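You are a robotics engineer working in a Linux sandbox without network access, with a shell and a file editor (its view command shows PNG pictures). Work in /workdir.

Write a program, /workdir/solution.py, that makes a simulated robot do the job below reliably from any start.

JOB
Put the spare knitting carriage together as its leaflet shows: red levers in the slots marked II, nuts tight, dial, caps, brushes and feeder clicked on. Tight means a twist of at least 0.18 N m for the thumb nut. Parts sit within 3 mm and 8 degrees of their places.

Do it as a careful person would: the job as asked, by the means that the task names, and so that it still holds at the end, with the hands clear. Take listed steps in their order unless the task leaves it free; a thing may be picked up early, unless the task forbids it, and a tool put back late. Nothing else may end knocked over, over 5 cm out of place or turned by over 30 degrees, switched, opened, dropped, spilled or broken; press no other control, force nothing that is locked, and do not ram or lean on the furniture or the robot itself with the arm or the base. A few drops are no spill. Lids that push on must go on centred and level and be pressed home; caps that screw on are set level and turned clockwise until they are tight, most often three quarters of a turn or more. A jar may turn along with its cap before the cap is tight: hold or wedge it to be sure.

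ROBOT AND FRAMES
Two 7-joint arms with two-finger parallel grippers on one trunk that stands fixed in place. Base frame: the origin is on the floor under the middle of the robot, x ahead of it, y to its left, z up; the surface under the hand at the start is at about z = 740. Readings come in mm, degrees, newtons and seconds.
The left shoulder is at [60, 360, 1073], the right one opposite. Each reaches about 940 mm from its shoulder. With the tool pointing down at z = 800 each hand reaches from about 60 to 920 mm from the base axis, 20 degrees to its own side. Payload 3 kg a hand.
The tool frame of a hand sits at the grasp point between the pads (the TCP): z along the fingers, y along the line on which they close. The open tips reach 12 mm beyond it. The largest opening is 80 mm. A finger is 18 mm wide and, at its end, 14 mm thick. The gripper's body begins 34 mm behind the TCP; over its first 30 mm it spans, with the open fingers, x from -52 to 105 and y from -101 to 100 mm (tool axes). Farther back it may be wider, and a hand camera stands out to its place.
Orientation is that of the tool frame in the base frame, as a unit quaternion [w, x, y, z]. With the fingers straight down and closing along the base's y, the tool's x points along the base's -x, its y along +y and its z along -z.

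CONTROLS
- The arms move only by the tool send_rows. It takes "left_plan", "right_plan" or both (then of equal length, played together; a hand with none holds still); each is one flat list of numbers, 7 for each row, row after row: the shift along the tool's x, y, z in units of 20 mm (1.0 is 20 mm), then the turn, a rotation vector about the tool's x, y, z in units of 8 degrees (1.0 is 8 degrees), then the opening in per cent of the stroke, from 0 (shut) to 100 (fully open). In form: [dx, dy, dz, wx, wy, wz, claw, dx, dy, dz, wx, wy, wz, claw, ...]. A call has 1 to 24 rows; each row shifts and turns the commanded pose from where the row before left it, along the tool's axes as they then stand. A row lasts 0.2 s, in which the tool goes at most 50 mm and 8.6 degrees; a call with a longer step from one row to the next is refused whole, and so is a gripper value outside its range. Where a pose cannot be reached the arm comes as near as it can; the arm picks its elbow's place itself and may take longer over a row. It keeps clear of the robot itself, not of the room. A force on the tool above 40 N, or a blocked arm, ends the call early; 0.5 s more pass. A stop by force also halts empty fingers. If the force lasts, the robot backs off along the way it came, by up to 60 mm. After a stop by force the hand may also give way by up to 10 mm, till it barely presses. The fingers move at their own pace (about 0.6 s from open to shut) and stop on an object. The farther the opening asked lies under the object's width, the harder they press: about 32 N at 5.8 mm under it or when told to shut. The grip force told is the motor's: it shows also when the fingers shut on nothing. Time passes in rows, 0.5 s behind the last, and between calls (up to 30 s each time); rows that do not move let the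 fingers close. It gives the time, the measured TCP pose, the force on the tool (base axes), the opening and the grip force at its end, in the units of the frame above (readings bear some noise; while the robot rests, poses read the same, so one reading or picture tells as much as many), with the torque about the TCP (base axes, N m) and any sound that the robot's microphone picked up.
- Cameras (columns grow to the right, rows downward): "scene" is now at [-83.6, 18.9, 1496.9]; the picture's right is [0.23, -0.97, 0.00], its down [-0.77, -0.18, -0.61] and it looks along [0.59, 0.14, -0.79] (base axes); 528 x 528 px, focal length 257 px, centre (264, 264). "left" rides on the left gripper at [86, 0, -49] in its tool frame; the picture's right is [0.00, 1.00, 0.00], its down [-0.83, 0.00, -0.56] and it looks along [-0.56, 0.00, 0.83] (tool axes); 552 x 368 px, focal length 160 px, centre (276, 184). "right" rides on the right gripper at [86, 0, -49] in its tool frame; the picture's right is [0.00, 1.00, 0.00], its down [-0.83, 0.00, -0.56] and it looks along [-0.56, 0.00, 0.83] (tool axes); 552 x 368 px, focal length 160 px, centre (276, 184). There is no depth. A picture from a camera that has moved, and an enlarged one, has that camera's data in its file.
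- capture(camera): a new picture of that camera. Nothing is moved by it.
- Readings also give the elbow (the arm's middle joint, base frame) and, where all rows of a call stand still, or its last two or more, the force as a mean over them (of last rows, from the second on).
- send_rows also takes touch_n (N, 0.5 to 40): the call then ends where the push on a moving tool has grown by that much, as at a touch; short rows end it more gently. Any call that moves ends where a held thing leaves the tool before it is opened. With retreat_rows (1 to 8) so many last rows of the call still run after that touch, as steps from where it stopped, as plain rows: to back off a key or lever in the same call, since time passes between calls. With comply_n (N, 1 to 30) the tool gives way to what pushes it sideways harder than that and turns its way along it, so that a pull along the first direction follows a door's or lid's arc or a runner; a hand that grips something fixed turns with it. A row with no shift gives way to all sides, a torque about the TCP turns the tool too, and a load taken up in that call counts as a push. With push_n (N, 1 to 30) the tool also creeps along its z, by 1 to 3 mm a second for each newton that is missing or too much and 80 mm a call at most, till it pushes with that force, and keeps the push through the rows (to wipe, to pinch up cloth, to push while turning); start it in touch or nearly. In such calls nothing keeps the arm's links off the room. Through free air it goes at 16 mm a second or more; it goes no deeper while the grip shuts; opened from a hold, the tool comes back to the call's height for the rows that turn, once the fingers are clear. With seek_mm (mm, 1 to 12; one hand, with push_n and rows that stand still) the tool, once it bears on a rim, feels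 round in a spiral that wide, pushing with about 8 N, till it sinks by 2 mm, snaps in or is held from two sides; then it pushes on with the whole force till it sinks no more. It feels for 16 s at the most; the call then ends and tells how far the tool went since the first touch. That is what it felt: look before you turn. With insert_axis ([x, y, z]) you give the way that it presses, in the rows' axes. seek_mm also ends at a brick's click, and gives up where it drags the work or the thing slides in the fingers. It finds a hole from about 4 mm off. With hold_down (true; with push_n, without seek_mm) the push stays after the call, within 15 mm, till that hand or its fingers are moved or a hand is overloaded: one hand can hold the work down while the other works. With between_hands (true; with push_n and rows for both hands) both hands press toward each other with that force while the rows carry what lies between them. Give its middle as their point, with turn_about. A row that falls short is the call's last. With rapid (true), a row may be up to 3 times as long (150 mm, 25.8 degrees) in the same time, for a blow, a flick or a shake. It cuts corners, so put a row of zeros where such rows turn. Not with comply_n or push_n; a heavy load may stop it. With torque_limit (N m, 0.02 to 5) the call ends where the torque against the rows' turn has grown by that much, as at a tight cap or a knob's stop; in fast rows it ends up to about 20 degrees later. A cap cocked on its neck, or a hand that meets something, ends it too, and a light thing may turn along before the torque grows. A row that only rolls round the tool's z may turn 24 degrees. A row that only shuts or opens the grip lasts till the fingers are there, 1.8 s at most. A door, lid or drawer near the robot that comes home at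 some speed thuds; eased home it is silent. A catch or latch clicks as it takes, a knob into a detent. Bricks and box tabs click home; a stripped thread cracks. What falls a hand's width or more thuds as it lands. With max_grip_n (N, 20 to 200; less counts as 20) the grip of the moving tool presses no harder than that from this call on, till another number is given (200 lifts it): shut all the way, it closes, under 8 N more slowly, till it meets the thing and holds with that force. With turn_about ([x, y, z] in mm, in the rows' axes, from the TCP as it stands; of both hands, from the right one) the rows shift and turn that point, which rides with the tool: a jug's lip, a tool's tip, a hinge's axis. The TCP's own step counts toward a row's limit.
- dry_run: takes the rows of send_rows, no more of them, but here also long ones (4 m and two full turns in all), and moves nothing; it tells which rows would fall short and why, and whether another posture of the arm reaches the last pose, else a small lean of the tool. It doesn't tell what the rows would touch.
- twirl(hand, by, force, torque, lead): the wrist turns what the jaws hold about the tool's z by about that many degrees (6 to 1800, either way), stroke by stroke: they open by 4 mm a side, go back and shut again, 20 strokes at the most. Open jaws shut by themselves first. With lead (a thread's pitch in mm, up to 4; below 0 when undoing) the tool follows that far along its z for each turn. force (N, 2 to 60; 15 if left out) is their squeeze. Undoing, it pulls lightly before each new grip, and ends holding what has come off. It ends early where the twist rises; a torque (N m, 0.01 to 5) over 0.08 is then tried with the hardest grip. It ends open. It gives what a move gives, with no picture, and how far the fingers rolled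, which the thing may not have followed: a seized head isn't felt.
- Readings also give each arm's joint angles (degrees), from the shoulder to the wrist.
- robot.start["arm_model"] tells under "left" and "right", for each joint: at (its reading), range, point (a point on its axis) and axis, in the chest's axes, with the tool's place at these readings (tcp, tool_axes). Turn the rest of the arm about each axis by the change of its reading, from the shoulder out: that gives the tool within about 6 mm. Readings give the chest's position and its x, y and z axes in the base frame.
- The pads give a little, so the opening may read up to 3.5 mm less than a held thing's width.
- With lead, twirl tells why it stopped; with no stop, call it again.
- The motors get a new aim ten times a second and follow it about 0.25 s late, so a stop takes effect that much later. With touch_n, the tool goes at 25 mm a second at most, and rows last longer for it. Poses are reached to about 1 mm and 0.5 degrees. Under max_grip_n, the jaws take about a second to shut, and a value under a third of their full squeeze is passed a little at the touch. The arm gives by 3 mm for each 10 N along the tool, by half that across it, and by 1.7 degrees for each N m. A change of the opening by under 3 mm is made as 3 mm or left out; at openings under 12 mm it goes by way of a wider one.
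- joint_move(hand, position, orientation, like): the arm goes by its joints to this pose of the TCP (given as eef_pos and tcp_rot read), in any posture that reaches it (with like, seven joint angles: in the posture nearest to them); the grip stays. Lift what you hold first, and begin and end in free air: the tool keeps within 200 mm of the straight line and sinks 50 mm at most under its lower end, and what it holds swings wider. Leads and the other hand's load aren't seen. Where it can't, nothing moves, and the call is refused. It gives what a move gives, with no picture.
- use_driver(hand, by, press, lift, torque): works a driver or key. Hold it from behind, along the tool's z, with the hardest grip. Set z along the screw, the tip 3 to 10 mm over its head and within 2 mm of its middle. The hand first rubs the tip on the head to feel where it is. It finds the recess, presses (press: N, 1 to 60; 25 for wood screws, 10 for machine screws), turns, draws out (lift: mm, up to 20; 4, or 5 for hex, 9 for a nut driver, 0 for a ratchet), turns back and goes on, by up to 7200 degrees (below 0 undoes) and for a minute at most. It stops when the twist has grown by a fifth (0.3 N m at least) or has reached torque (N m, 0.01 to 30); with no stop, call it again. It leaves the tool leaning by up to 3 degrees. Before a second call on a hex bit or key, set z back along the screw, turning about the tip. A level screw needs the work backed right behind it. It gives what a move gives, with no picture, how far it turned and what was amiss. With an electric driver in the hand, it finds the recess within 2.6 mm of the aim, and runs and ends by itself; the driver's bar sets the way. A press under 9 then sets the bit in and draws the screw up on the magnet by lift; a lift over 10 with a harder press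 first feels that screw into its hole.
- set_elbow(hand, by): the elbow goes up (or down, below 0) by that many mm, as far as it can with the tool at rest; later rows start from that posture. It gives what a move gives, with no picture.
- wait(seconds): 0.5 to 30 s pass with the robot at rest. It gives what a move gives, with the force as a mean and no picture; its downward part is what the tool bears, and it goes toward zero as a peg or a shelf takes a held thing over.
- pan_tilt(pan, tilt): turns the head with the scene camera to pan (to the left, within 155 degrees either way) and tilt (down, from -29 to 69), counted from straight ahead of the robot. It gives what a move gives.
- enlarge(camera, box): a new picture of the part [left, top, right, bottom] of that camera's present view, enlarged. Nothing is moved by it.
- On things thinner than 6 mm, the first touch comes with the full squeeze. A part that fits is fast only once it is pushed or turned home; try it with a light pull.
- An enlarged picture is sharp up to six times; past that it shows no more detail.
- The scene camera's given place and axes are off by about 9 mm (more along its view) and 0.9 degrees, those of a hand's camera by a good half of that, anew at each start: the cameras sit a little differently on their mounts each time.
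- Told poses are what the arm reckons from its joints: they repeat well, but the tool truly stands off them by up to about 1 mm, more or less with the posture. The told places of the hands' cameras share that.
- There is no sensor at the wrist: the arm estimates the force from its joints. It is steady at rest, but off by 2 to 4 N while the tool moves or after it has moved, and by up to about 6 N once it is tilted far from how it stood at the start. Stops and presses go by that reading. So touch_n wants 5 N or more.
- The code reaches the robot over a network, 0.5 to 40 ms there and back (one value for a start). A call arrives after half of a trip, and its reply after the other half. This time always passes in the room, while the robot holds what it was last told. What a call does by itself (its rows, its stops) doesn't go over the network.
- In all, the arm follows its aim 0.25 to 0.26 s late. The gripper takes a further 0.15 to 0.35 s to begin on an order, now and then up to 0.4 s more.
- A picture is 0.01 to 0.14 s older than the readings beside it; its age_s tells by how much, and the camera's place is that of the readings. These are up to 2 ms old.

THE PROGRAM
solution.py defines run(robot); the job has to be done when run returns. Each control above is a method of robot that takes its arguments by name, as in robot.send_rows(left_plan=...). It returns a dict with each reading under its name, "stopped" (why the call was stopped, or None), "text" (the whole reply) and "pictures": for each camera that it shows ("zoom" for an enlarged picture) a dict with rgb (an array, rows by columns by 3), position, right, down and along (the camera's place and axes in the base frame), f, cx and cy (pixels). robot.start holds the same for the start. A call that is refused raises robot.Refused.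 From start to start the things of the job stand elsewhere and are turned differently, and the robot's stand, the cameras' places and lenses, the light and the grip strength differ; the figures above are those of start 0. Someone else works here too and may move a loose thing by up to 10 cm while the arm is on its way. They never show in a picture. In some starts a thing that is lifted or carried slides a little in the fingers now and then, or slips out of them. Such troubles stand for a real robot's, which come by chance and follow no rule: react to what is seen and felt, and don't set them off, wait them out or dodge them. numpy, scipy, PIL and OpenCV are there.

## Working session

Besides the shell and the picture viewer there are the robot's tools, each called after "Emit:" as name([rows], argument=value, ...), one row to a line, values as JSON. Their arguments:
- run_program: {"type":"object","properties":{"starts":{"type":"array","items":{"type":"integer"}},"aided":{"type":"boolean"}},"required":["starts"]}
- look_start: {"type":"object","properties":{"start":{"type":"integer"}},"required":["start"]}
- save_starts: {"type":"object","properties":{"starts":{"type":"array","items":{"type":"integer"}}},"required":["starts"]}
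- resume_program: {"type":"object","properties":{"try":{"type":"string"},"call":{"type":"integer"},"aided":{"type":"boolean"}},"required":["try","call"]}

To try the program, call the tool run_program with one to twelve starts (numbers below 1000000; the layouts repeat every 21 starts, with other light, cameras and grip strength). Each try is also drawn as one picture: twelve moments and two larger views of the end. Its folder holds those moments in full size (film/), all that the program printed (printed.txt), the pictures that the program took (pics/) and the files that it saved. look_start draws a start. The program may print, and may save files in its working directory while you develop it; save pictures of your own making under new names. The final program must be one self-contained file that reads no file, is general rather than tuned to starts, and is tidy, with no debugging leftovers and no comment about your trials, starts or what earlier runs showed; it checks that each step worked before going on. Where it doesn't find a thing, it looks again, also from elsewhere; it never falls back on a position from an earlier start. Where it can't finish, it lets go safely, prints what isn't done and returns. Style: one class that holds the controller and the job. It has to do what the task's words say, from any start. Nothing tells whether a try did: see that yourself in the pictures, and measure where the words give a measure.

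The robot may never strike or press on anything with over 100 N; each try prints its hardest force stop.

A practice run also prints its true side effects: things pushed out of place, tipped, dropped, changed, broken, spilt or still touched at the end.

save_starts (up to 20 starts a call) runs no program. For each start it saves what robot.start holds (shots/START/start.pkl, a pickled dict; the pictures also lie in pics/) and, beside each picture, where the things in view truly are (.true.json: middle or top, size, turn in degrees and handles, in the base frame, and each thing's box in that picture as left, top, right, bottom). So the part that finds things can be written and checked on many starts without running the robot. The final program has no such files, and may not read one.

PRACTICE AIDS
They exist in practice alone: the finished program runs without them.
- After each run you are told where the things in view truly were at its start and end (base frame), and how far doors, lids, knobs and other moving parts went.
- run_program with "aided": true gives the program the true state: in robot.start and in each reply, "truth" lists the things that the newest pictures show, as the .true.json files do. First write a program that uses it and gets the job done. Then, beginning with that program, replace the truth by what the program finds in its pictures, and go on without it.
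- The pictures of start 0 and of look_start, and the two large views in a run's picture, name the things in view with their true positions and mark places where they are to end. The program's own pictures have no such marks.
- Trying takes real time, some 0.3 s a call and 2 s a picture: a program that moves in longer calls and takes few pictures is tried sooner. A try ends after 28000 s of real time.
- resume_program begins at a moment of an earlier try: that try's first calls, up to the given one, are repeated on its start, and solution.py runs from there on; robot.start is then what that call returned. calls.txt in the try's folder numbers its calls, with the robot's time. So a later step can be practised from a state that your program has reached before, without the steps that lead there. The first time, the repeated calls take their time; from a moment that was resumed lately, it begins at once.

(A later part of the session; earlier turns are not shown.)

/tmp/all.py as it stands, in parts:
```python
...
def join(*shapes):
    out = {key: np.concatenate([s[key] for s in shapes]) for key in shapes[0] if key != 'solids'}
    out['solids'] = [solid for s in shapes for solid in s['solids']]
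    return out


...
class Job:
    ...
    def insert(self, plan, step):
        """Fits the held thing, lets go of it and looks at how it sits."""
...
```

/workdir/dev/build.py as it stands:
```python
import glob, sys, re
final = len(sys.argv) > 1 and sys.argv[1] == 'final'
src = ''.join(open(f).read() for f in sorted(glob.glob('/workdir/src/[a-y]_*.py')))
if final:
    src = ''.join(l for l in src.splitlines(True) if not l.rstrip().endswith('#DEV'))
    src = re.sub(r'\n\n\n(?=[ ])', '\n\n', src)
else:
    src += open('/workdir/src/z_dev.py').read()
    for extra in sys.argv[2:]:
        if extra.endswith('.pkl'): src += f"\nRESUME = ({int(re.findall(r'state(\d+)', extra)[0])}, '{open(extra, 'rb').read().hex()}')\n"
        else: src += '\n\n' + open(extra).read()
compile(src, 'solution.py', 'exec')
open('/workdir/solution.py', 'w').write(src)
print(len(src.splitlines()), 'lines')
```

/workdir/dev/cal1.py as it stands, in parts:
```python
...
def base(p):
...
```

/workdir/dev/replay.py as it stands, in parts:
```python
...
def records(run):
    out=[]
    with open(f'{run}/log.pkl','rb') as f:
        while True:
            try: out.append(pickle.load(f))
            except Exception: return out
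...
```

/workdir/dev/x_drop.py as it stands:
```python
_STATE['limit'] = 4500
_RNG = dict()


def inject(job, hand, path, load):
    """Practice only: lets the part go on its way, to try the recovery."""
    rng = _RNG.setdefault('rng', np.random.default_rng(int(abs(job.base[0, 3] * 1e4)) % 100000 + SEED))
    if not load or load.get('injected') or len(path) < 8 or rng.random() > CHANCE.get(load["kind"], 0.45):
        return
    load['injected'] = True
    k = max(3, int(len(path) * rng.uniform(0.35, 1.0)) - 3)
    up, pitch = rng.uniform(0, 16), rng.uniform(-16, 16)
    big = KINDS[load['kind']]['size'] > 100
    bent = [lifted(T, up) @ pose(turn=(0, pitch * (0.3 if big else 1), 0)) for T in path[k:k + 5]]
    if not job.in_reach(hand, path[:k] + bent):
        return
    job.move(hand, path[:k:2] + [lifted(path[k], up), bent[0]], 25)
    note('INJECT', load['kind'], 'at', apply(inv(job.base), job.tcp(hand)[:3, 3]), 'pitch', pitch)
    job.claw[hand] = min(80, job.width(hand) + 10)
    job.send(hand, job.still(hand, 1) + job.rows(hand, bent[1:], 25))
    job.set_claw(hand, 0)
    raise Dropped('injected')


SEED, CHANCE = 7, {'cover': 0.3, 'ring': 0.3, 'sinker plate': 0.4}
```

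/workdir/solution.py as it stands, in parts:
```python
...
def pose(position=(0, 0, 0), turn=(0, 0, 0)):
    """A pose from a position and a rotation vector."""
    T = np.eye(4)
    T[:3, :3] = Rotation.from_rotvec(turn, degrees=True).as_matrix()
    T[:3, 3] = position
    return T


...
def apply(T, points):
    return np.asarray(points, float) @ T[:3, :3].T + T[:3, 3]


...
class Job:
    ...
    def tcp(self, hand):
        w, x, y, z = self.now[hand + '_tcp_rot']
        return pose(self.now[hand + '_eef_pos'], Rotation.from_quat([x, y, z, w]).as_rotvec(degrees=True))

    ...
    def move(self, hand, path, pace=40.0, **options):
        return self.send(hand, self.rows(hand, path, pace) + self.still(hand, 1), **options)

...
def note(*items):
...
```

Emit:
run_program(starts=[93,94,95,96,97,99,101,102])

```text
start 93: the program ran to its end; ended at 1157 s after 679 calls; force stops 0; side effects: none; picture: runs/036_start93/film.png
truly, at the start (base frame, mm): raising cam middle [625.0, 6.0, 747.0], turned 17.0 degrees; stitch cam middle [762.0, -64.0, 747.0], turned -3.0 degrees; stitch cam middle [467.0, -1.0, 747.0], turned 36.0 degrees; loose hold lever middle [469.0, 247.0, 756.0], turned 30.0 degrees; loose slip lever middle [860.0, -58.0, 756.0], turned -85.0 degrees; loose hold lever middle [334.0, 40.0, 756.0], turned -57.0 degrees; loose slip lever middle [620.0, -66.0, 756.0], turned 137.0 degrees; carriage cover middle [665.0, 611.0, 759.0], turned 78.0 degrees; dial ring middle [519.0, -178.0, 744.0], turned -178.0 degrees; loose carriage handle middle [889.0, 590.0, 766.0], turned -116.0 degrees; counter tripper middle [438.0, -122.0, 749.0], turned 151.0 degrees; sinker plate middle [347.0, 428.0, 747.0], turned 166.0 degrees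; numbered dial middle [334.0, -49.0, 748.0], turned -60.0 degrees; handle cap middle [483.0, 117.0, 748.0], turned 122.0 degrees; handle cap middle [501.0, 54.0, 748.0], turned -10.0 degrees; thumb nut middle [753.0, 327.0, 750.0], turned 80.0 degrees
truly, at the end (base frame, mm): raising cam middle [693.0, 249.0, 769.0], turned -90.0 degrees; stitch cam middle [633.0, 213.0, 769.0], turned -90.0 degrees; stitch cam middle [633.0, 285.0, 769.0], turned -90.0 degrees; loose hold lever middle [629.0, 337.0, 778.0], turned 90.0 degrees; loose slip lever middle [699.0, 161.0, 778.0], turned -90.0 degrees; loose hold lever middle [630.0, 161.0, 778.0], turned -90.0 degrees; loose slip lever middle [698.0, 337.0, 778.0], turned 90.0 degrees; carriage cover middle [663.0, 249.0, 781.0], turned -90.0 degrees; dial ring middle [639.0, 249.0, 790.0], turned -100.0 degrees; loose carriage handle middle [675.0, 249.0, 812.0], turned 90.0 degrees; counter tripper middle [715.0, 250.0, 795.0], turned -90.0 degrees; sinker plate middle [556.0, 248.0, 769.0], turned -90.0 degrees; numbered dial middle [639.0, 249.0, 803.0], turned 32.0 degrees; handle cap middle [675.0, 317.0, 802.0], turned 120.0 degrees; handle cap middle [675.0, 181.0, 802.0], turned 5.0 degrees; thumb nut middle [568.0, 206.0, 774.0], turned 39.0 degrees
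The carriage is put together.

start 94: the program ran to its end; ended at 1245 s after 733 calls; force stops 0; side effects: none; picture: runs/036_start94/film.png
truly, at the start (base frame, mm): raising cam middle [480.0, 25.0, 747.0], turned -151.0 degrees; stitch cam middle [442.0, -122.0, 747.0], turned 37.0 degrees; stitch cam middle [411.0, -386.0, 747.0], turned 168.0 degrees; loose hold lever middle [922.0, -377.0, 756.0], turned -175.0 degrees; loose slip lever middle [912.0, -181.0, 756.0], turned -90.0 degrees; loose hold lever middle [692.0, -474.0, 756.0], turned -99.0 degrees; loose slip lever middle [598.0, -356.0, 756.0], turned -7.0 degrees; carriage cover middle [676.0, 347.0, 759.0], turned 74.0 degrees; dial ring middle [361.0, -233.0, 744.0], turned 55.0 degrees; loose carriage handle middle [817.0, 468.0, 766.0], turned -81.0 degrees; counter tripper middle [333.0, -133.0, 749.0], turned 95.0 degrees; sinker plate middle [474.0, 217.0, 747.0], turned 101.0 degrees; numbered dial middle [641.0, -301.0, 748.0], turned 159.0 degrees; handle cap middle [746.0, -384.0, 748.0], turned 95.0 degrees; handle cap middle [498.0, -50.0, 748.0], turned -158.0 degrees; thumb nut middle [576.0, -121.0, 750.0], turned -163.0 degrees
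truly, at the end (base frame, mm): raising cam middle [693.0, 50.0, 769.0], turned -90.0 degrees; stitch cam middle [633.0, 14.0, 769.0], turned -90.0 degrees; loose hold lever middle [629.0, -38.0, 778.0], turned -90.0 degrees; loose slip lever middle [698.0, -38.0, 778.0], turned -90.0 degrees; loose hold lever middle [630.0, 138.0, 778.0], turned 89.0 degrees; loose slip lever middle [699.0, 137.0, 778.0], turned 90.0 degrees; carriage cover middle [663.0, 50.0, 781.0], turned -90.0 degrees; dial ring middle [639.0, 50.0, 790.0], turned 145.0 degrees; loose carriage handle middle [675.0, 50.0, 812.0], turned -90.0 degrees; counter tripper middle [715.0, 50.0, 795.0], turned -90.0 degrees; sinker plate middle [555.0, 50.0, 769.0], turned -90.0 degrees; numbered dial middle [639.0, 50.0, 803.0], turned 126.0 degrees; handle cap middle [675.0, -18.0, 802.0], turned 125.0 degrees; handle cap middle [675.0, 118.0, 802.0], turned 171.0 degrees; thumb nut middle [568.0, 7.0, 774.0], turned -149.0 degrees; brush wheel middle [544.0, 132.0, 774.0], turned -171.0 degrees
 77  154s TROUBLE fit a stitch cam - the fingers did not close well on the stitch cam
The carriage is put together.

start 95: the program ran to its end; ended at 1175 s after 684 calls; force stops 0; side effects: none; picture: runs/036_start95/film.png
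truly, at the start (base frame, mm): raising cam middle [648.0, -23.0, 747.0], turned 123.0 degrees; stitch cam middle [604.0, -302.0, 747.0], turned -161.0 degrees; stitch cam middle [453.0, -110.0, 747.0], turned 176.0 degrees; loose hold lever middle [593.0, -247.0, 756.0], turned -18.0 degrees; loose slip lever middle [508.0, 25.0, 756.0], turned -93.0 degrees; loose hold lever middle [728.0, -64.0, 756.0], turned -158.0 degrees; loose slip lever middle [688.0, -174.0, 756.0], turned -49.0 degrees; carriage cover middle [665.0, 463.0, 759.0], turned -86.0 degrees; dial ring middle [458.0, 135.0, 744.0], turned -130.0 degrees; loose carriage handle middle [819.0, 439.0, 766.0], turned 83.0 degrees; counter tripper middle [804.0, -266.0, 749.0], turned 13.0 degrees; sinker plate middle [459.0, 383.0, 747.0], turned -59.0 degrees; numbered dial middle [729.0, -241.0, 748.0], turned 49.0 degrees; handle cap middle [645.0, -85.0, 748.0], turned -77.0 degrees; handle cap middle [545.0, 83.0, 748.0], turned -130.0 degrees; thumb nut middle [386.0, -36.0, 750.0], turned 135.0 degrees
truly, at the end (base frame, mm): raising cam middle [743.0, 149.0, 769.0], turned -90.0 degrees; stitch cam middle [683.0, 113.0, 769.0], turned -90.0 degrees; stitch cam middle [682.0, 186.0, 769.0], turned -90.0 degrees; loose hold lever middle [680.0, 61.0, 778.0], turned -90.0 degrees; loose slip lever middle [748.0, 237.0, 778.0], turned 90.0 degrees; loose hold lever middle [679.0, 237.0, 778.0], turned 90.0 degrees; loose slip lever middle [749.0, 61.0, 778.0], turned -90.0 degrees; carriage cover middle [712.0, 149.0, 781.0], turned -90.0 degrees; dial ring middle [688.0, 149.0, 790.0], turned -70.0 degrees; loose carriage handle middle [724.0, 149.0, 812.0], turned 90.0 degrees; counter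 tripper middle [765.0, 149.0, 795.0], turned -90.0 degrees; sinker plate middle [606.0, 150.0, 769.0], turned -90.0 degrees; numbered dial middle [689.0, 149.0, 803.0], turned 21.0 degrees; handle cap middle [725.0, 217.0, 802.0], turned -60.0 degrees; handle cap middle [725.0, 81.0, 802.0], turned -175.0 degrees; thumb nut middle [618.0, 106.0, 774.0], turned 160.0 degrees
185  328s TROUBLE fit a slip lever - the slip lever sits badly in the fingers
The carriage is put together.

start 96: the program ran to its end; ended at 1465 s after 855 calls; force stops 1, the hardest at 40 N; side effects: none; picture: runs/036_start96/film.png
truly, at the start (base frame, mm): raising cam middle [354.0, 160.0, 747.0], turned 64.0 degrees; stitch cam middle [487.0, -46.0, 747.0], turned -45.0 degrees; stitch cam middle [627.0, -142.0, 747.0], turned -56.0 degrees; loose hold lever middle [486.0, 53.0, 756.0], turned 87.0 degrees; loose slip lever middle [553.0, -104.0, 756.0], turned -46.0 degrees; loose hold lever middle [515.0, -281.0, 756.0], turned -157.0 degrees; loose slip lever middle [298.0, -19.0, 756.0], turned 33.0 degrees; carriage cover middle [627.0, 448.0, 759.0], turned -82.0 degrees; dial ring middle [905.0, -152.0, 744.0], turned -131.0 degrees; loose carriage handle middle [856.0, 479.0, 766.0], turned 4.0 degrees; counter tripper middle [511.0, -224.0, 749.0], turned -115.0 degrees; sinker plate middle [405.0, 384.0, 758.0], turned -25.0 degrees; numbered dial middle [754.0, -275.0, 748.0], turned -172.0 degrees; handle cap middle [800.0, -151.0, 748.0], turned -54.0 degrees; handle cap middle [448.0, -114.0, 748.0], turned -83.0 degrees; thumb nut middle [736.0, -50.0, 750.0], turned 134.0 degrees
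truly, at the end (base frame, mm): stitch cam middle [633.0, 114.0, 769.0], turned -90.0 degrees; stitch cam middle [633.0, 186.0, 769.0], turned -90.0 degrees; loose hold lever middle [629.0, 238.0, 778.0], turned 90.0 degrees; loose slip lever middle [699.0, 61.0, 778.0], turned -90.0 degrees; loose hold lever middle [629.0, 62.0, 778.0], turned -91.0 degrees; carriage cover middle [662.0, 150.0, 781.0], turned -90.0 degrees; dial ring middle [639.0, 150.0, 790.0], turned -79.0 degrees; loose carriage handle middle [674.0, 150.0, 812.0], turned -90.0 degrees; counter tripper middle [715.0, 151.0, 795.0], turned -90.0 degrees; sinker plate middle [555.0, 150.0, 769.0], turned -90.0 degrees; numbered dial middle [639.0, 150.0, 803.0], turned 157.0 degrees; handle cap middle [674.0, 82.0, 802.0], turned -41.0 degrees; handle cap middle [675.0, 218.0, 802.0], turned -68.0 degrees; thumb nut middle [568.0, 193.0, 774.0], turned 126.0 degrees; brush wheel middle [544.0, 69.0, 774.0], turned 5.0 degrees; thumb nut middle [568.0, 107.0, 774.0], turned 178.0 degrees
428  741s DROPPED the nut slipped out of the fingers [680.20 -26.40 805.90]
The carriage is put together.

start 97: the program ran to its end; ended at 1303 s after 780 calls; force stops 1, the hardest at 40 N; side effects: none; picture: runs/036_start97/film.png
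truly, at the start (base frame, mm): raising cam middle [767.0, 6.0, 747.0], turned -105.0 degrees; stitch cam middle [749.0, -68.0, 747.0], turned -167.0 degrees; stitch cam middle [531.0, 57.0, 747.0], turned -62.0 degrees; loose hold lever middle [687.0, 42.0, 756.0], turned -144.0 degrees; loose slip lever middle [646.0, -139.0, 756.0], turned -156.0 degrees; loose hold lever middle [825.0, -13.0, 756.0], turned -40.0 degrees; loose slip lever middle [362.0, 108.0, 756.0], turned 51.0 degrees; carriage cover middle [716.0, 633.0, 759.0], turned 105.0 degrees; dial ring middle [830.0, -194.0, 744.0], turned -101.0 degrees; loose carriage handle middle [873.0, 592.0, 766.0], turned 91.0 degrees; counter tripper middle [417.0, -70.0, 749.0], turned -173.0 degrees; sinker plate middle [427.0, 359.0, 747.0], turned -100.0 degrees; numbered dial middle [859.0, -118.0, 748.0], turned 102.0 degrees; handle cap middle [657.0, 120.0, 748.0], turned 60.0 degrees; handle cap middle [683.0, -197.0, 748.0], turned -112.0 degrees; thumb nut middle [717.0, -119.0, 750.0], turned -167.0 degrees
truly, at the end (base frame, mm): raising cam middle [693.0, 301.0, 769.0], turned -90.0 degrees; stitch cam middle [633.0, 264.0, 769.0], turned -90.0 degrees; stitch cam middle [632.0, 337.0, 769.0], turned -90.0 degrees; loose hold lever middle [630.0, 388.0, 778.0], turned 90.0 degrees; loose slip lever middle [698.0, 212.0, 778.0], turned -91.0 degrees; loose hold lever middle [629.0, 212.0, 778.0], turned -91.0 degrees; loose slip lever middle [699.0, 388.0, 778.0], turned 90.0 degrees; carriage cover middle [663.0, 300.0, 781.0], turned -90.0 degrees; dial ring middle [638.0, 300.0, 790.0], turned -40.0 degrees; loose carriage handle middle [675.0, 300.0, 812.0], turned 90.0 degrees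; counter tripper middle [715.0, 301.0, 795.0], turned -90.0 degrees; sinker plate middle [555.0, 301.0, 769.0], turned -90.0 degrees; numbered dial middle [639.0, 300.0, 803.0], turned 162.0 degrees; handle cap middle [675.0, 368.0, 802.0], turned 78.0 degrees; handle cap middle [675.0, 232.0, 802.0], turned 26.0 degrees; thumb nut middle [568.0, 343.0, 774.0], turned -164.0 degrees
The carriage is put together.

start 99: the program ran to its end; ended at 1176 s after 706 calls; force stops 0; side effects: none; picture: runs/036_start99/film.png
truly, at the start (base frame, mm): raising cam middle [459.0, -44.0, 747.0], turned 43.0 degrees; stitch cam middle [480.0, 122.0, 747.0], turned -77.0 degrees; stitch cam middle [398.0, -173.0, 747.0], turned 34.0 degrees; loose hold lever middle [653.0, -265.0, 756.0], turned -86.0 degrees; loose slip lever middle [734.0, -168.0, 756.0], turned 157.0 degrees; loose hold lever middle [854.0, -315.0, 756.0], turned -70.0 degrees; loose slip lever middle [445.0, 44.0, 756.0], turned 19.0 degrees; carriage cover middle [688.0, 453.0, 759.0], turned -90.0 degrees; dial ring middle [543.0, -171.0, 744.0], turned -101.0 degrees; loose carriage handle middle [808.0, 526.0, 766.0], turned -76.0 degrees; counter tripper middle [763.0, -240.0, 749.0], turned 1.0 degrees; sinker plate middle [471.0, 336.0, 747.0], turned -72.0 degrees; numbered dial middle [919.0, -194.0, 748.0], turned 5.0 degrees; handle cap middle [804.0, -111.0, 748.0], turned 7.0 degrees; handle cap middle [653.0, -25.0, 748.0], turned 119.0 degrees; thumb nut middle [586.0, -27.0, 750.0], turned 78.0 degrees
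truly, at the end (base frame, mm): loose hold lever middle [629.0, 237.0, 778.0], turned 90.0 degrees; loose slip lever middle [699.0, 61.0, 778.0], turned -90.0 degrees; loose hold lever middle [629.0, 62.0, 778.0], turned -90.0 degrees; carriage cover middle [662.0, 149.0, 781.0], turned -90.0 degrees; dial ring middle [638.0, 149.0, 790.0], turned -27.0 degrees; loose carriage handle middle [674.0, 149.0, 812.0], turned -90.0 degrees; counter tripper middle [714.0, 149.0, 795.0], turned -90.0 degrees; sinker plate middle [555.0, 148.0, 769.0], turned -90.0 degrees; numbered dial middle [639.0, 149.0, 803.0], turned -84.0 degrees; handle cap middle [675.0, 81.0, 802.0], turned 64.0 degrees; handle cap middle [675.0, 217.0, 802.0], turned 122.0 degrees; thumb nut middle [568.0, 106.0, 774.0], turned 89.0 degrees; brush wheel middle [544.0, 68.0, 774.0], turned 26.0 degrees; thumb nut middle [568.0, 192.0, 774.0], turned 62.0 degrees; brush wheel middle [544.0, 229.0, 774.0], turned -53.0 degrees; yarn feeder middle [542.0, 149.0, 778.0], turned -41.0 degrees
The carriage is put together.

start 101: the program ran to its end; ended at 1189 s after 703 calls; force stops 0; side effects: none; picture: runs/036_start101/film.png
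truly, at the start (base frame, mm): raising cam middle [471.0, 320.0, 747.0], turned -127.0 degrees; stitch cam middle [351.0, 44.0, 747.0], turned 67.0 degrees; stitch cam middle [435.0, 73.0, 747.0], turned -1.0 degrees; loose hold lever middle [530.0, 50.0, 756.0], turned 90.0 degrees; loose slip lever middle [782.0, -165.0, 756.0], turned -3.0 degrees; loose hold lever middle [470.0, 170.0, 756.0], turned 17.0 degrees; loose slip lever middle [586.0, -239.0, 756.0], turned -120.0 degrees; carriage cover middle [623.0, 537.0, 759.0], turned 95.0 degrees; dial ring middle [628.0, 23.0, 744.0], turned 96.0 degrees; loose carriage handle middle [863.0, 625.0, 766.0], turned -155.0 degrees; counter tripper middle [531.0, -27.0, 749.0], turned -140.0 degrees; sinker plate middle [386.0, 429.0, 749.0], turned -169.0 degrees; numbered dial middle [733.0, 68.0, 748.0], turned 0.0 degrees; handle cap middle [880.0, -139.0, 748.0], turned 58.0 degrees; handle cap middle [856.0, -64.0, 748.0], turned -105.0 degrees; thumb nut middle [455.0, 246.0, 750.0], turned 83.0 degrees
truly, at the end (base frame, mm): raising cam middle [693.0, 250.0, 769.0], turned -90.0 degrees; stitch cam middle [633.0, 285.0, 769.0], turned -90.0 degrees; loose hold lever middle [630.0, 161.0, 778.0], turned -90.0 degrees; loose slip lever middle [699.0, 161.0, 778.0], turned -90.0 degrees; loose hold lever middle [629.0, 337.0, 778.0], turned 90.0 degrees; loose slip lever middle [699.0, 337.0, 778.0], turned 90.0 degrees; carriage cover middle [663.0, 249.0, 781.0], turned -90.0 degrees; dial ring middle [639.0, 249.0, 790.0], turned 158.0 degrees; loose carriage handle middle [674.0, 249.0, 812.0], turned 90.0 degrees; counter tripper middle [715.0, 249.0, 795.0], turned -90.0 degrees; sinker plate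 middle [555.0, 249.0, 769.0], turned -89.0 degrees; numbered dial middle [639.0, 249.0, 803.0], turned 29.0 degrees; handle cap middle [675.0, 317.0, 802.0], turned 80.0 degrees; handle cap middle [675.0, 181.0, 802.0], turned -87.0 degrees; thumb nut middle [568.0, 206.0, 774.0], turned 72.0 degrees; brush wheel middle [545.0, 168.0, 774.0], turned 111.0 degrees
 94  195s DROPPED the stitch cam slipped out of the fingers [615.20 202.40 810.80]
The carriage is put together.

start 102: the program ran to its end; ended at 1191 s after 696 calls; force stops 0; side effects: none; picture: runs/036_start102/film.png
truly, at the start (base frame, mm): raising cam middle [589.0, -99.0, 747.0], turned 135.0 degrees; stitch cam middle [870.0, -116.0, 747.0], turned -63.0 degrees; stitch cam middle [844.0, -190.0, 747.0], turned 97.0 degrees; loose hold lever middle [455.0, 180.0, 756.0], turned 91.0 degrees; loose slip lever middle [502.0, 220.0, 756.0], turned -117.0 degrees; loose hold lever middle [365.0, -210.0, 756.0], turned -66.0 degrees; loose slip lever middle [520.0, -252.0, 756.0], turned 9.0 degrees; carriage cover middle [679.0, 468.0, 759.0], turned -89.0 degrees; dial ring middle [487.0, -155.0, 744.0], turned -131.0 degrees; loose carriage handle middle [889.0, 500.0, 766.0], turned -159.0 degrees; counter tripper middle [490.0, -338.0, 749.0], turned -71.0 degrees; sinker plate middle [413.0, 360.0, 747.0], turned -122.0 degrees; numbered dial middle [595.0, -269.0, 748.0], turned 110.0 degrees; handle cap middle [441.0, 50.0, 748.0], turned 175.0 degrees; handle cap middle [322.0, 53.0, 748.0], turned 66.0 degrees; thumb nut middle [758.0, 109.0, 750.0], turned -107.0 degrees
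truly, at the end (base frame, mm): raising cam middle [692.0, 150.0, 769.0], turned -90.0 degrees; stitch cam middle [632.0, 113.0, 769.0], turned -90.0 degrees; stitch cam middle [632.0, 186.0, 769.0], turned -90.0 degrees; loose hold lever middle [629.0, 62.0, 778.0], turned -90.0 degrees; loose slip lever middle [699.0, 62.0, 778.0], turned -90.0 degrees; loose slip lever middle [698.0, 237.0, 778.0], turned 90.0 degrees; carriage cover middle [662.0, 150.0, 781.0], turned -90.0 degrees; dial ring middle [638.0, 149.0, 790.0], turned -57.0 degrees; loose carriage handle middle [674.0, 150.0, 812.0], turned 90.0 degrees; counter tripper middle [714.0, 149.0, 795.0], turned -90.0 degrees; sinker plate middle [555.0, 150.0, 769.0], turned -90.0 degrees; numbered dial middle [638.0, 149.0, 803.0], turned 65.0 degrees; handle cap middle [674.0, 217.0, 802.0], turned -156.0 degrees; handle cap middle [674.0, 81.0, 802.0], turned 79.0 degrees; thumb nut middle [567.0, 106.0, 774.0], turned -128.0 degrees; brush wheel middle [544.0, 231.0, 774.0], turned -88.0 degrees
386  652s TROUBLE fit a sinker plate - it is not clear how the sinker plate sits in the fingers
The carriage is put together.
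```

```bash
cd /workdir && for s in 96 97; do echo == $s; python3 - <<EOF
import sys; sys.path.insert(0,'dev')
from replay import *
r=records('runs/036_start$s')
for k,(n,a,rep) in enumerate(r):
    if isinstance(rep,dict) and rep.get('stopped') and 'as much as was asked' not in rep['stopped']:
        print(k,n,{x:y for x,y in a.items() if 'plan' not in x},rep['t'],rep['stopped'][:200], rep.get('left_eef_pos'), rep.get('left_contact_force'), rep.get('heard'))
EOF
done; grep -E "MOVE|TROUBLE|LOCATED|PUSH|LOST|bad grasp|DROPPED" runs/036_start96/notes.txt | sed -n 18,60p | cut -c1-220
```

```text
== 96
428 send_rows {} 741.0 stopped in row 5 (right hand): the held thing left the tool; the commanded pose is now the measured one [589.4, 559.7, 1100.1] [2.2, 0.9, -0.4] None
849 send_rows {'touch_n': 24} 1455.6 stopped in row 10 (left hand): the force on the tool passed its limit at 40 N (the readings are from after the stop); the commanded pose is now the measured one [544.2, 68.7, 781.0] [-1.6, 1.2, 1.9] snap
== 97
774 send_rows {'touch_n': 24} 1294.4 stopped in row 9 (left hand): the force on the tool passed its limit at 40 N (the readings are from after the stop); the commanded pose is now the measured one [544.1, 218.9, 781.1] [2.8, -0.9, -1.0] snap
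374  620s MOVE 15 nut fit left cost 1.52 [0 0 0] from [494.44 214.61 740.62] to [568.29 106.85 770.52] tilts 0.00 0.01
416  723s MOVE 16 nut fit right cost 3.94 [0 0 0] from [737.34 -50.57 740.64] to [568.36 192.69 770.54] tilts 0.01 0.01
428  741s DROPPED the nut slipped out of the fingers [680.20 -26.40 805.90]
447  779s LOCATED nut 0.78 tilt 90.08 yaw -162.97 [733.71 -37.38 753.52]
447  779s MOVE 16 nut fetch right cost 69.18 [0.00 0.00 90.00 90.00 55.00 14.00] from [724.14 -40.28 753.54] to [685.43 -132.90 753.51] tilts 90.08 90.00
477  850s LOCATED nut 0.78 tilt 89.93 yaw -162.17 [695.46 -130.08 753.50]
477  850s MOVE 16 nut fetch right cost 51.47 [-22.00 44.00 -24.00 0.50 57.83 14.00] from [685.94 -133.17 753.49] to [641.11 -128.81 743.79] tilts 89.93 24.00
510  931s LOCATED nut 0.97 tilt 0.23 yaw 36.67 [638.52 -127.09 750.53]
510  931s MOVE 16 nut fit left cost 0.70 [0 0 0] from [638.52 -127.09 740.53] to [568.36 192.69 770.54] tilts 0.00 0.01
764 1304s MOVE 17 feeder fit right cost 2.04 [0 0 0] from [578.40 -349.50 740.53] to [541.86 150.29 764.54] tilts 0.01 0.01
787 1339s MOVE 18 brush fit left cost 0.01 [0 0 0] from [385.84 -190.81 740.39] to [544.78 229.56 764.55] tilts 0.00 0.01
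810 1379s MOVE 19 brush fit left cost 0.37 [0 0 0] from [695.00 -30.00 740.53] to [543.26 68.65 764.53] tilts 0.00 0.01
831 1424s LOCATED brush 0.84 tilt 4.20 yaw 16.77 [654.18 -78.93 750.78]
831 1424s MOVE 19 brush fit left cost 0.12 [0 0 0] from [654.87 -78.79 741.15] to [543.26 68.65 764.53] tilts 4.20 0.01
```

View /workdir/runs/036_start96/film.png

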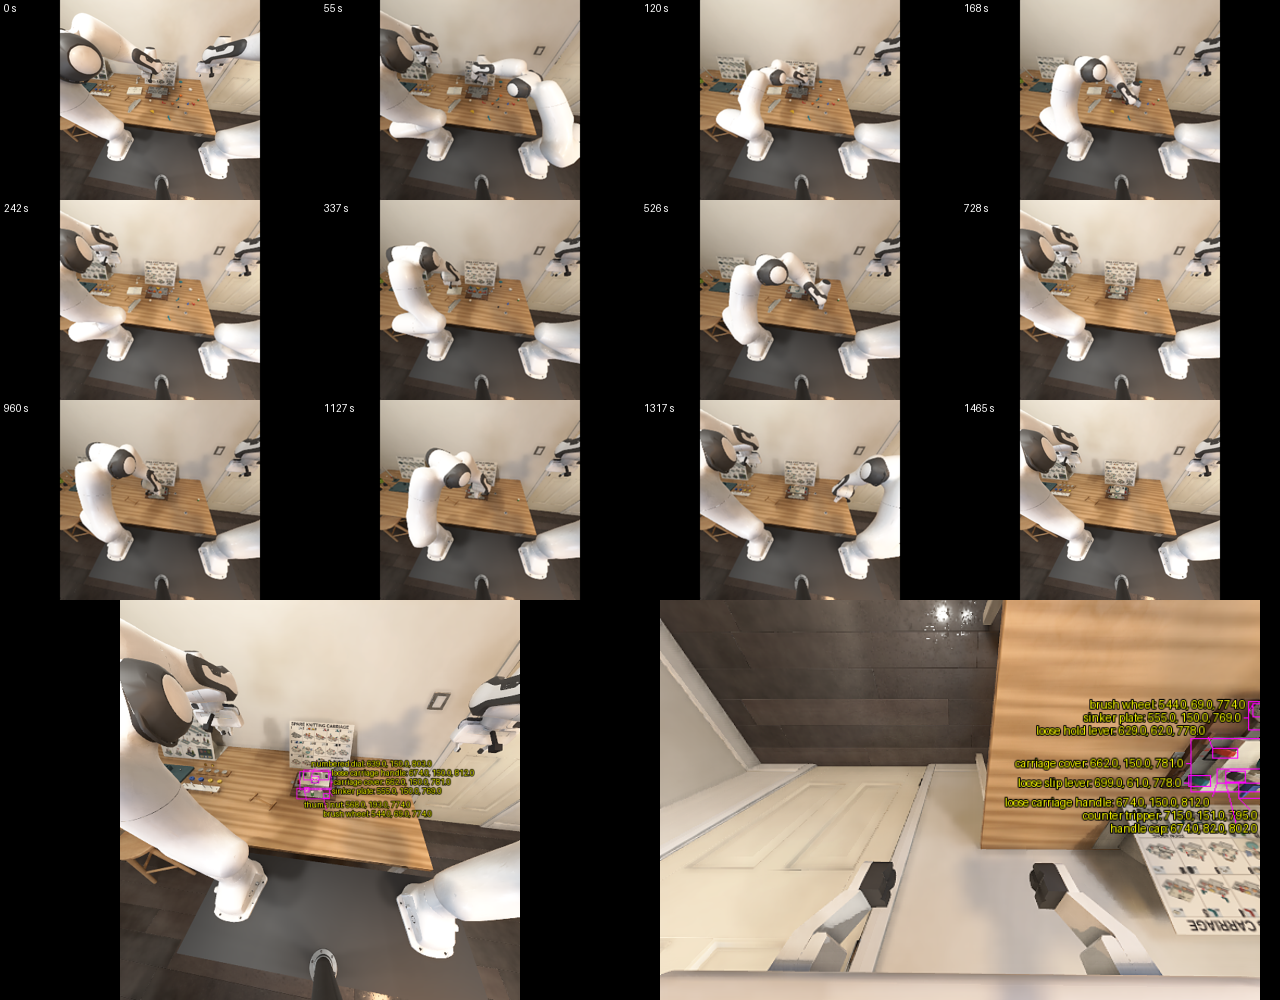

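```bash
cd /workdir && python3 - <<'EOF'
import sys,glob; sys.path.insert(0,'dev')
from replay import *
for run in sorted(glob.glob('runs/036_*'))+sorted(glob.glob('runs/032_*'))[:4]:
    r=records(run); out=[]
    for k,(n,a,rep) in enumerate(r):
        if n=='send_rows' and a.get('touch_n',0)>=24:
            h='left' if 'left_plan' in a else 'right'
            p=r[k-1][2]
            out.append(f"{a['touch_n']}:{p[h+'_contact_force'][2]:.0f}>{rep[h+'_contact_force'][2]:.0f}{'s' if rep.get('heard') else '-'}{'!' if 'limit' in (rep['stopped'] or '') else ''} dz{rep[h+'_eef_pos'][2]-p[h+'_eef_pos'][2]:.1f}")
        elif isinstance(rep,dict) and 'snap' in (rep.get('heard') or ''): out.append(f"early({a.get('touch_n')},{a.get('push_n')})")
    print(run[5:], ' | '.join(out))
EOF
```

```text
036_start101 24:6>4s dz-1.6 | 24:6>4s dz-1.8 | 24:5>2s dz-1.1 | 24:8>2s dz-1.1 | 24:7>0s dz-1.4 | 24:2>-0s dz-1.5
036_start102 24:5>7s dz-1.6 | 24:9>6s dz-1.0 | 24:6>20s dz-5.2 | 24:3>-1s dz-1.6 | 24:2>2s dz-1.2 | 24:8>1s dz-1.6
036_start93 24:7>2s dz-2.3 | 24:6>3s dz-1.1 | 24:8>4s dz-1.5 | 24:2>3s dz-1.3 | 24:1>1s dz-1.4 | 24:6>2s dz-1.4
036_start94 24:6>1s dz-1.4 | 24:6>28s dz-1.2 | 24:0>-1s dz-1.1 | 24:-0>-1s dz-1.6 | 24:7>2s dz-1.5 | 24:8>2s dz-1.4
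036_start95 24:3>21- dz-0.4 | 32:21>20s dz-0.5 | 24:9>27s dz-1.9 | 24:4>4s dz-1.7 | 24:6>0s dz-1.7 | 24:3>20s dz-2.1 | 24:6>24s dz-2.7
036_start96 24:5>23s dz-1.5 | 24:6>4s dz-1.6 | 24:5>25s dz-1.5 | 24:6>25s dz-1.4 | 24:7>2s dz-1.8 | 24:7>2s! dz-3.1
036_start97 24:0>0s dz-1.4 | 24:5>3s dz-1.9 | 24:4>21s dz-4.5 | 24:-0>-0s dz-1.5 | 24:7>4s dz-1.6 | 24:6>-1s! dz-2.5
036_start99 24:6>23s dz-1.8 | 24:6>27s dz-2.5 | 24:3>21s dz-1.2 | 24:1>0s dz-1.3 | 24:5>21s dz-1.8 | 24:4>19s dz-5.1
032_start49 24:7>3s dz-1.2 | 24:8>4s dz-1.9 | 24:5>4s dz-1.3 | 24:8>4s dz-1.4 | 24:2>0s dz-1.1 | 24:7>28s dz-1.9
032_start63 24:4>3s dz-1.2 | 24:6>3s dz-2.5 | 24:6>4s dz-1.6 | 24:1>1s dz-1.5 | 24:8>0s dz-2.6 | 24:4>1s dz-1.4
032_start64 24:2>2s dz-1.8 | 24:6>4s dz-2.0 | 24:8>5s dz-1.0 | 24:8>-2s dz-2.4 | 24:2>0s dz-2.0 | 24:5>2s dz-1.6
032_start65 24:3>3- dz-0.2 | 32:3>28s dz-1.1 | 24:5>2s dz-2.2 | 24:7>4s dz-1.1 | 24:2>2s dz-1.3 | 24:6>25s dz-2.2 | 24:4>2s dz-1.6
```

```bash
cd /workdir && cp dev/x_drop.py dev/x_drop2.py && python3 - <<'EOF'
s=open('dev/x_drop2.py').read()
s=s.replace("_STATE['limit'] = 4500","_STATE['limit'] = 3700").replace("SEED, CHANCE = 7,","SEED, CHANCE = 11,")
s+='''

_real = Job.push_sinker_back, Job.run_down, Job.tighten


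def _with_nuts(job):
    return _RNG.setdefault('nuts', int(abs(job.base[1, 3] * 1e4)) % 8 < 3)


def _push(job, hand):
    if _with_nuts(job) and not _RNG.get('pulled'):
        _RNG['pulled'] = True
        note('INJECT sinker pulled forward')
        job.move(hand, [pose(apply(job.base, (-2.5, 0, 0.5)) - job.base[:3, 3]) @ job.tcp(hand)], 1)
    else:
        _real[0](job, hand)


Job.push_sinker_back = _push
Job.run_down = lambda job, nut: _real[1](job, nut) if _with_nuts(job) else nut.update(down=True)
Job.tighten = lambda job, nut: _real[2](job, nut) if _with_nuts(job) else nut.update(tight=True)
'''
open('dev/x_drop2.py','w').write(s)
EOF
python3 dev/build.py dev dev/x_drop2.py && python3 -c "import ast;ast.parse(open('solution.py').read())" && tail -5 solution.py
```

```text
2441 lines


Job.push_sinker_back = _push
Job.run_down = lambda job, nut: _real[1](job, nut) if _with_nuts(job) else nut.update(down=True)
Job.tighten = lambda job, nut: _real[2](job, nut) if _with_nuts(job) else nut.update(tight=True)
```

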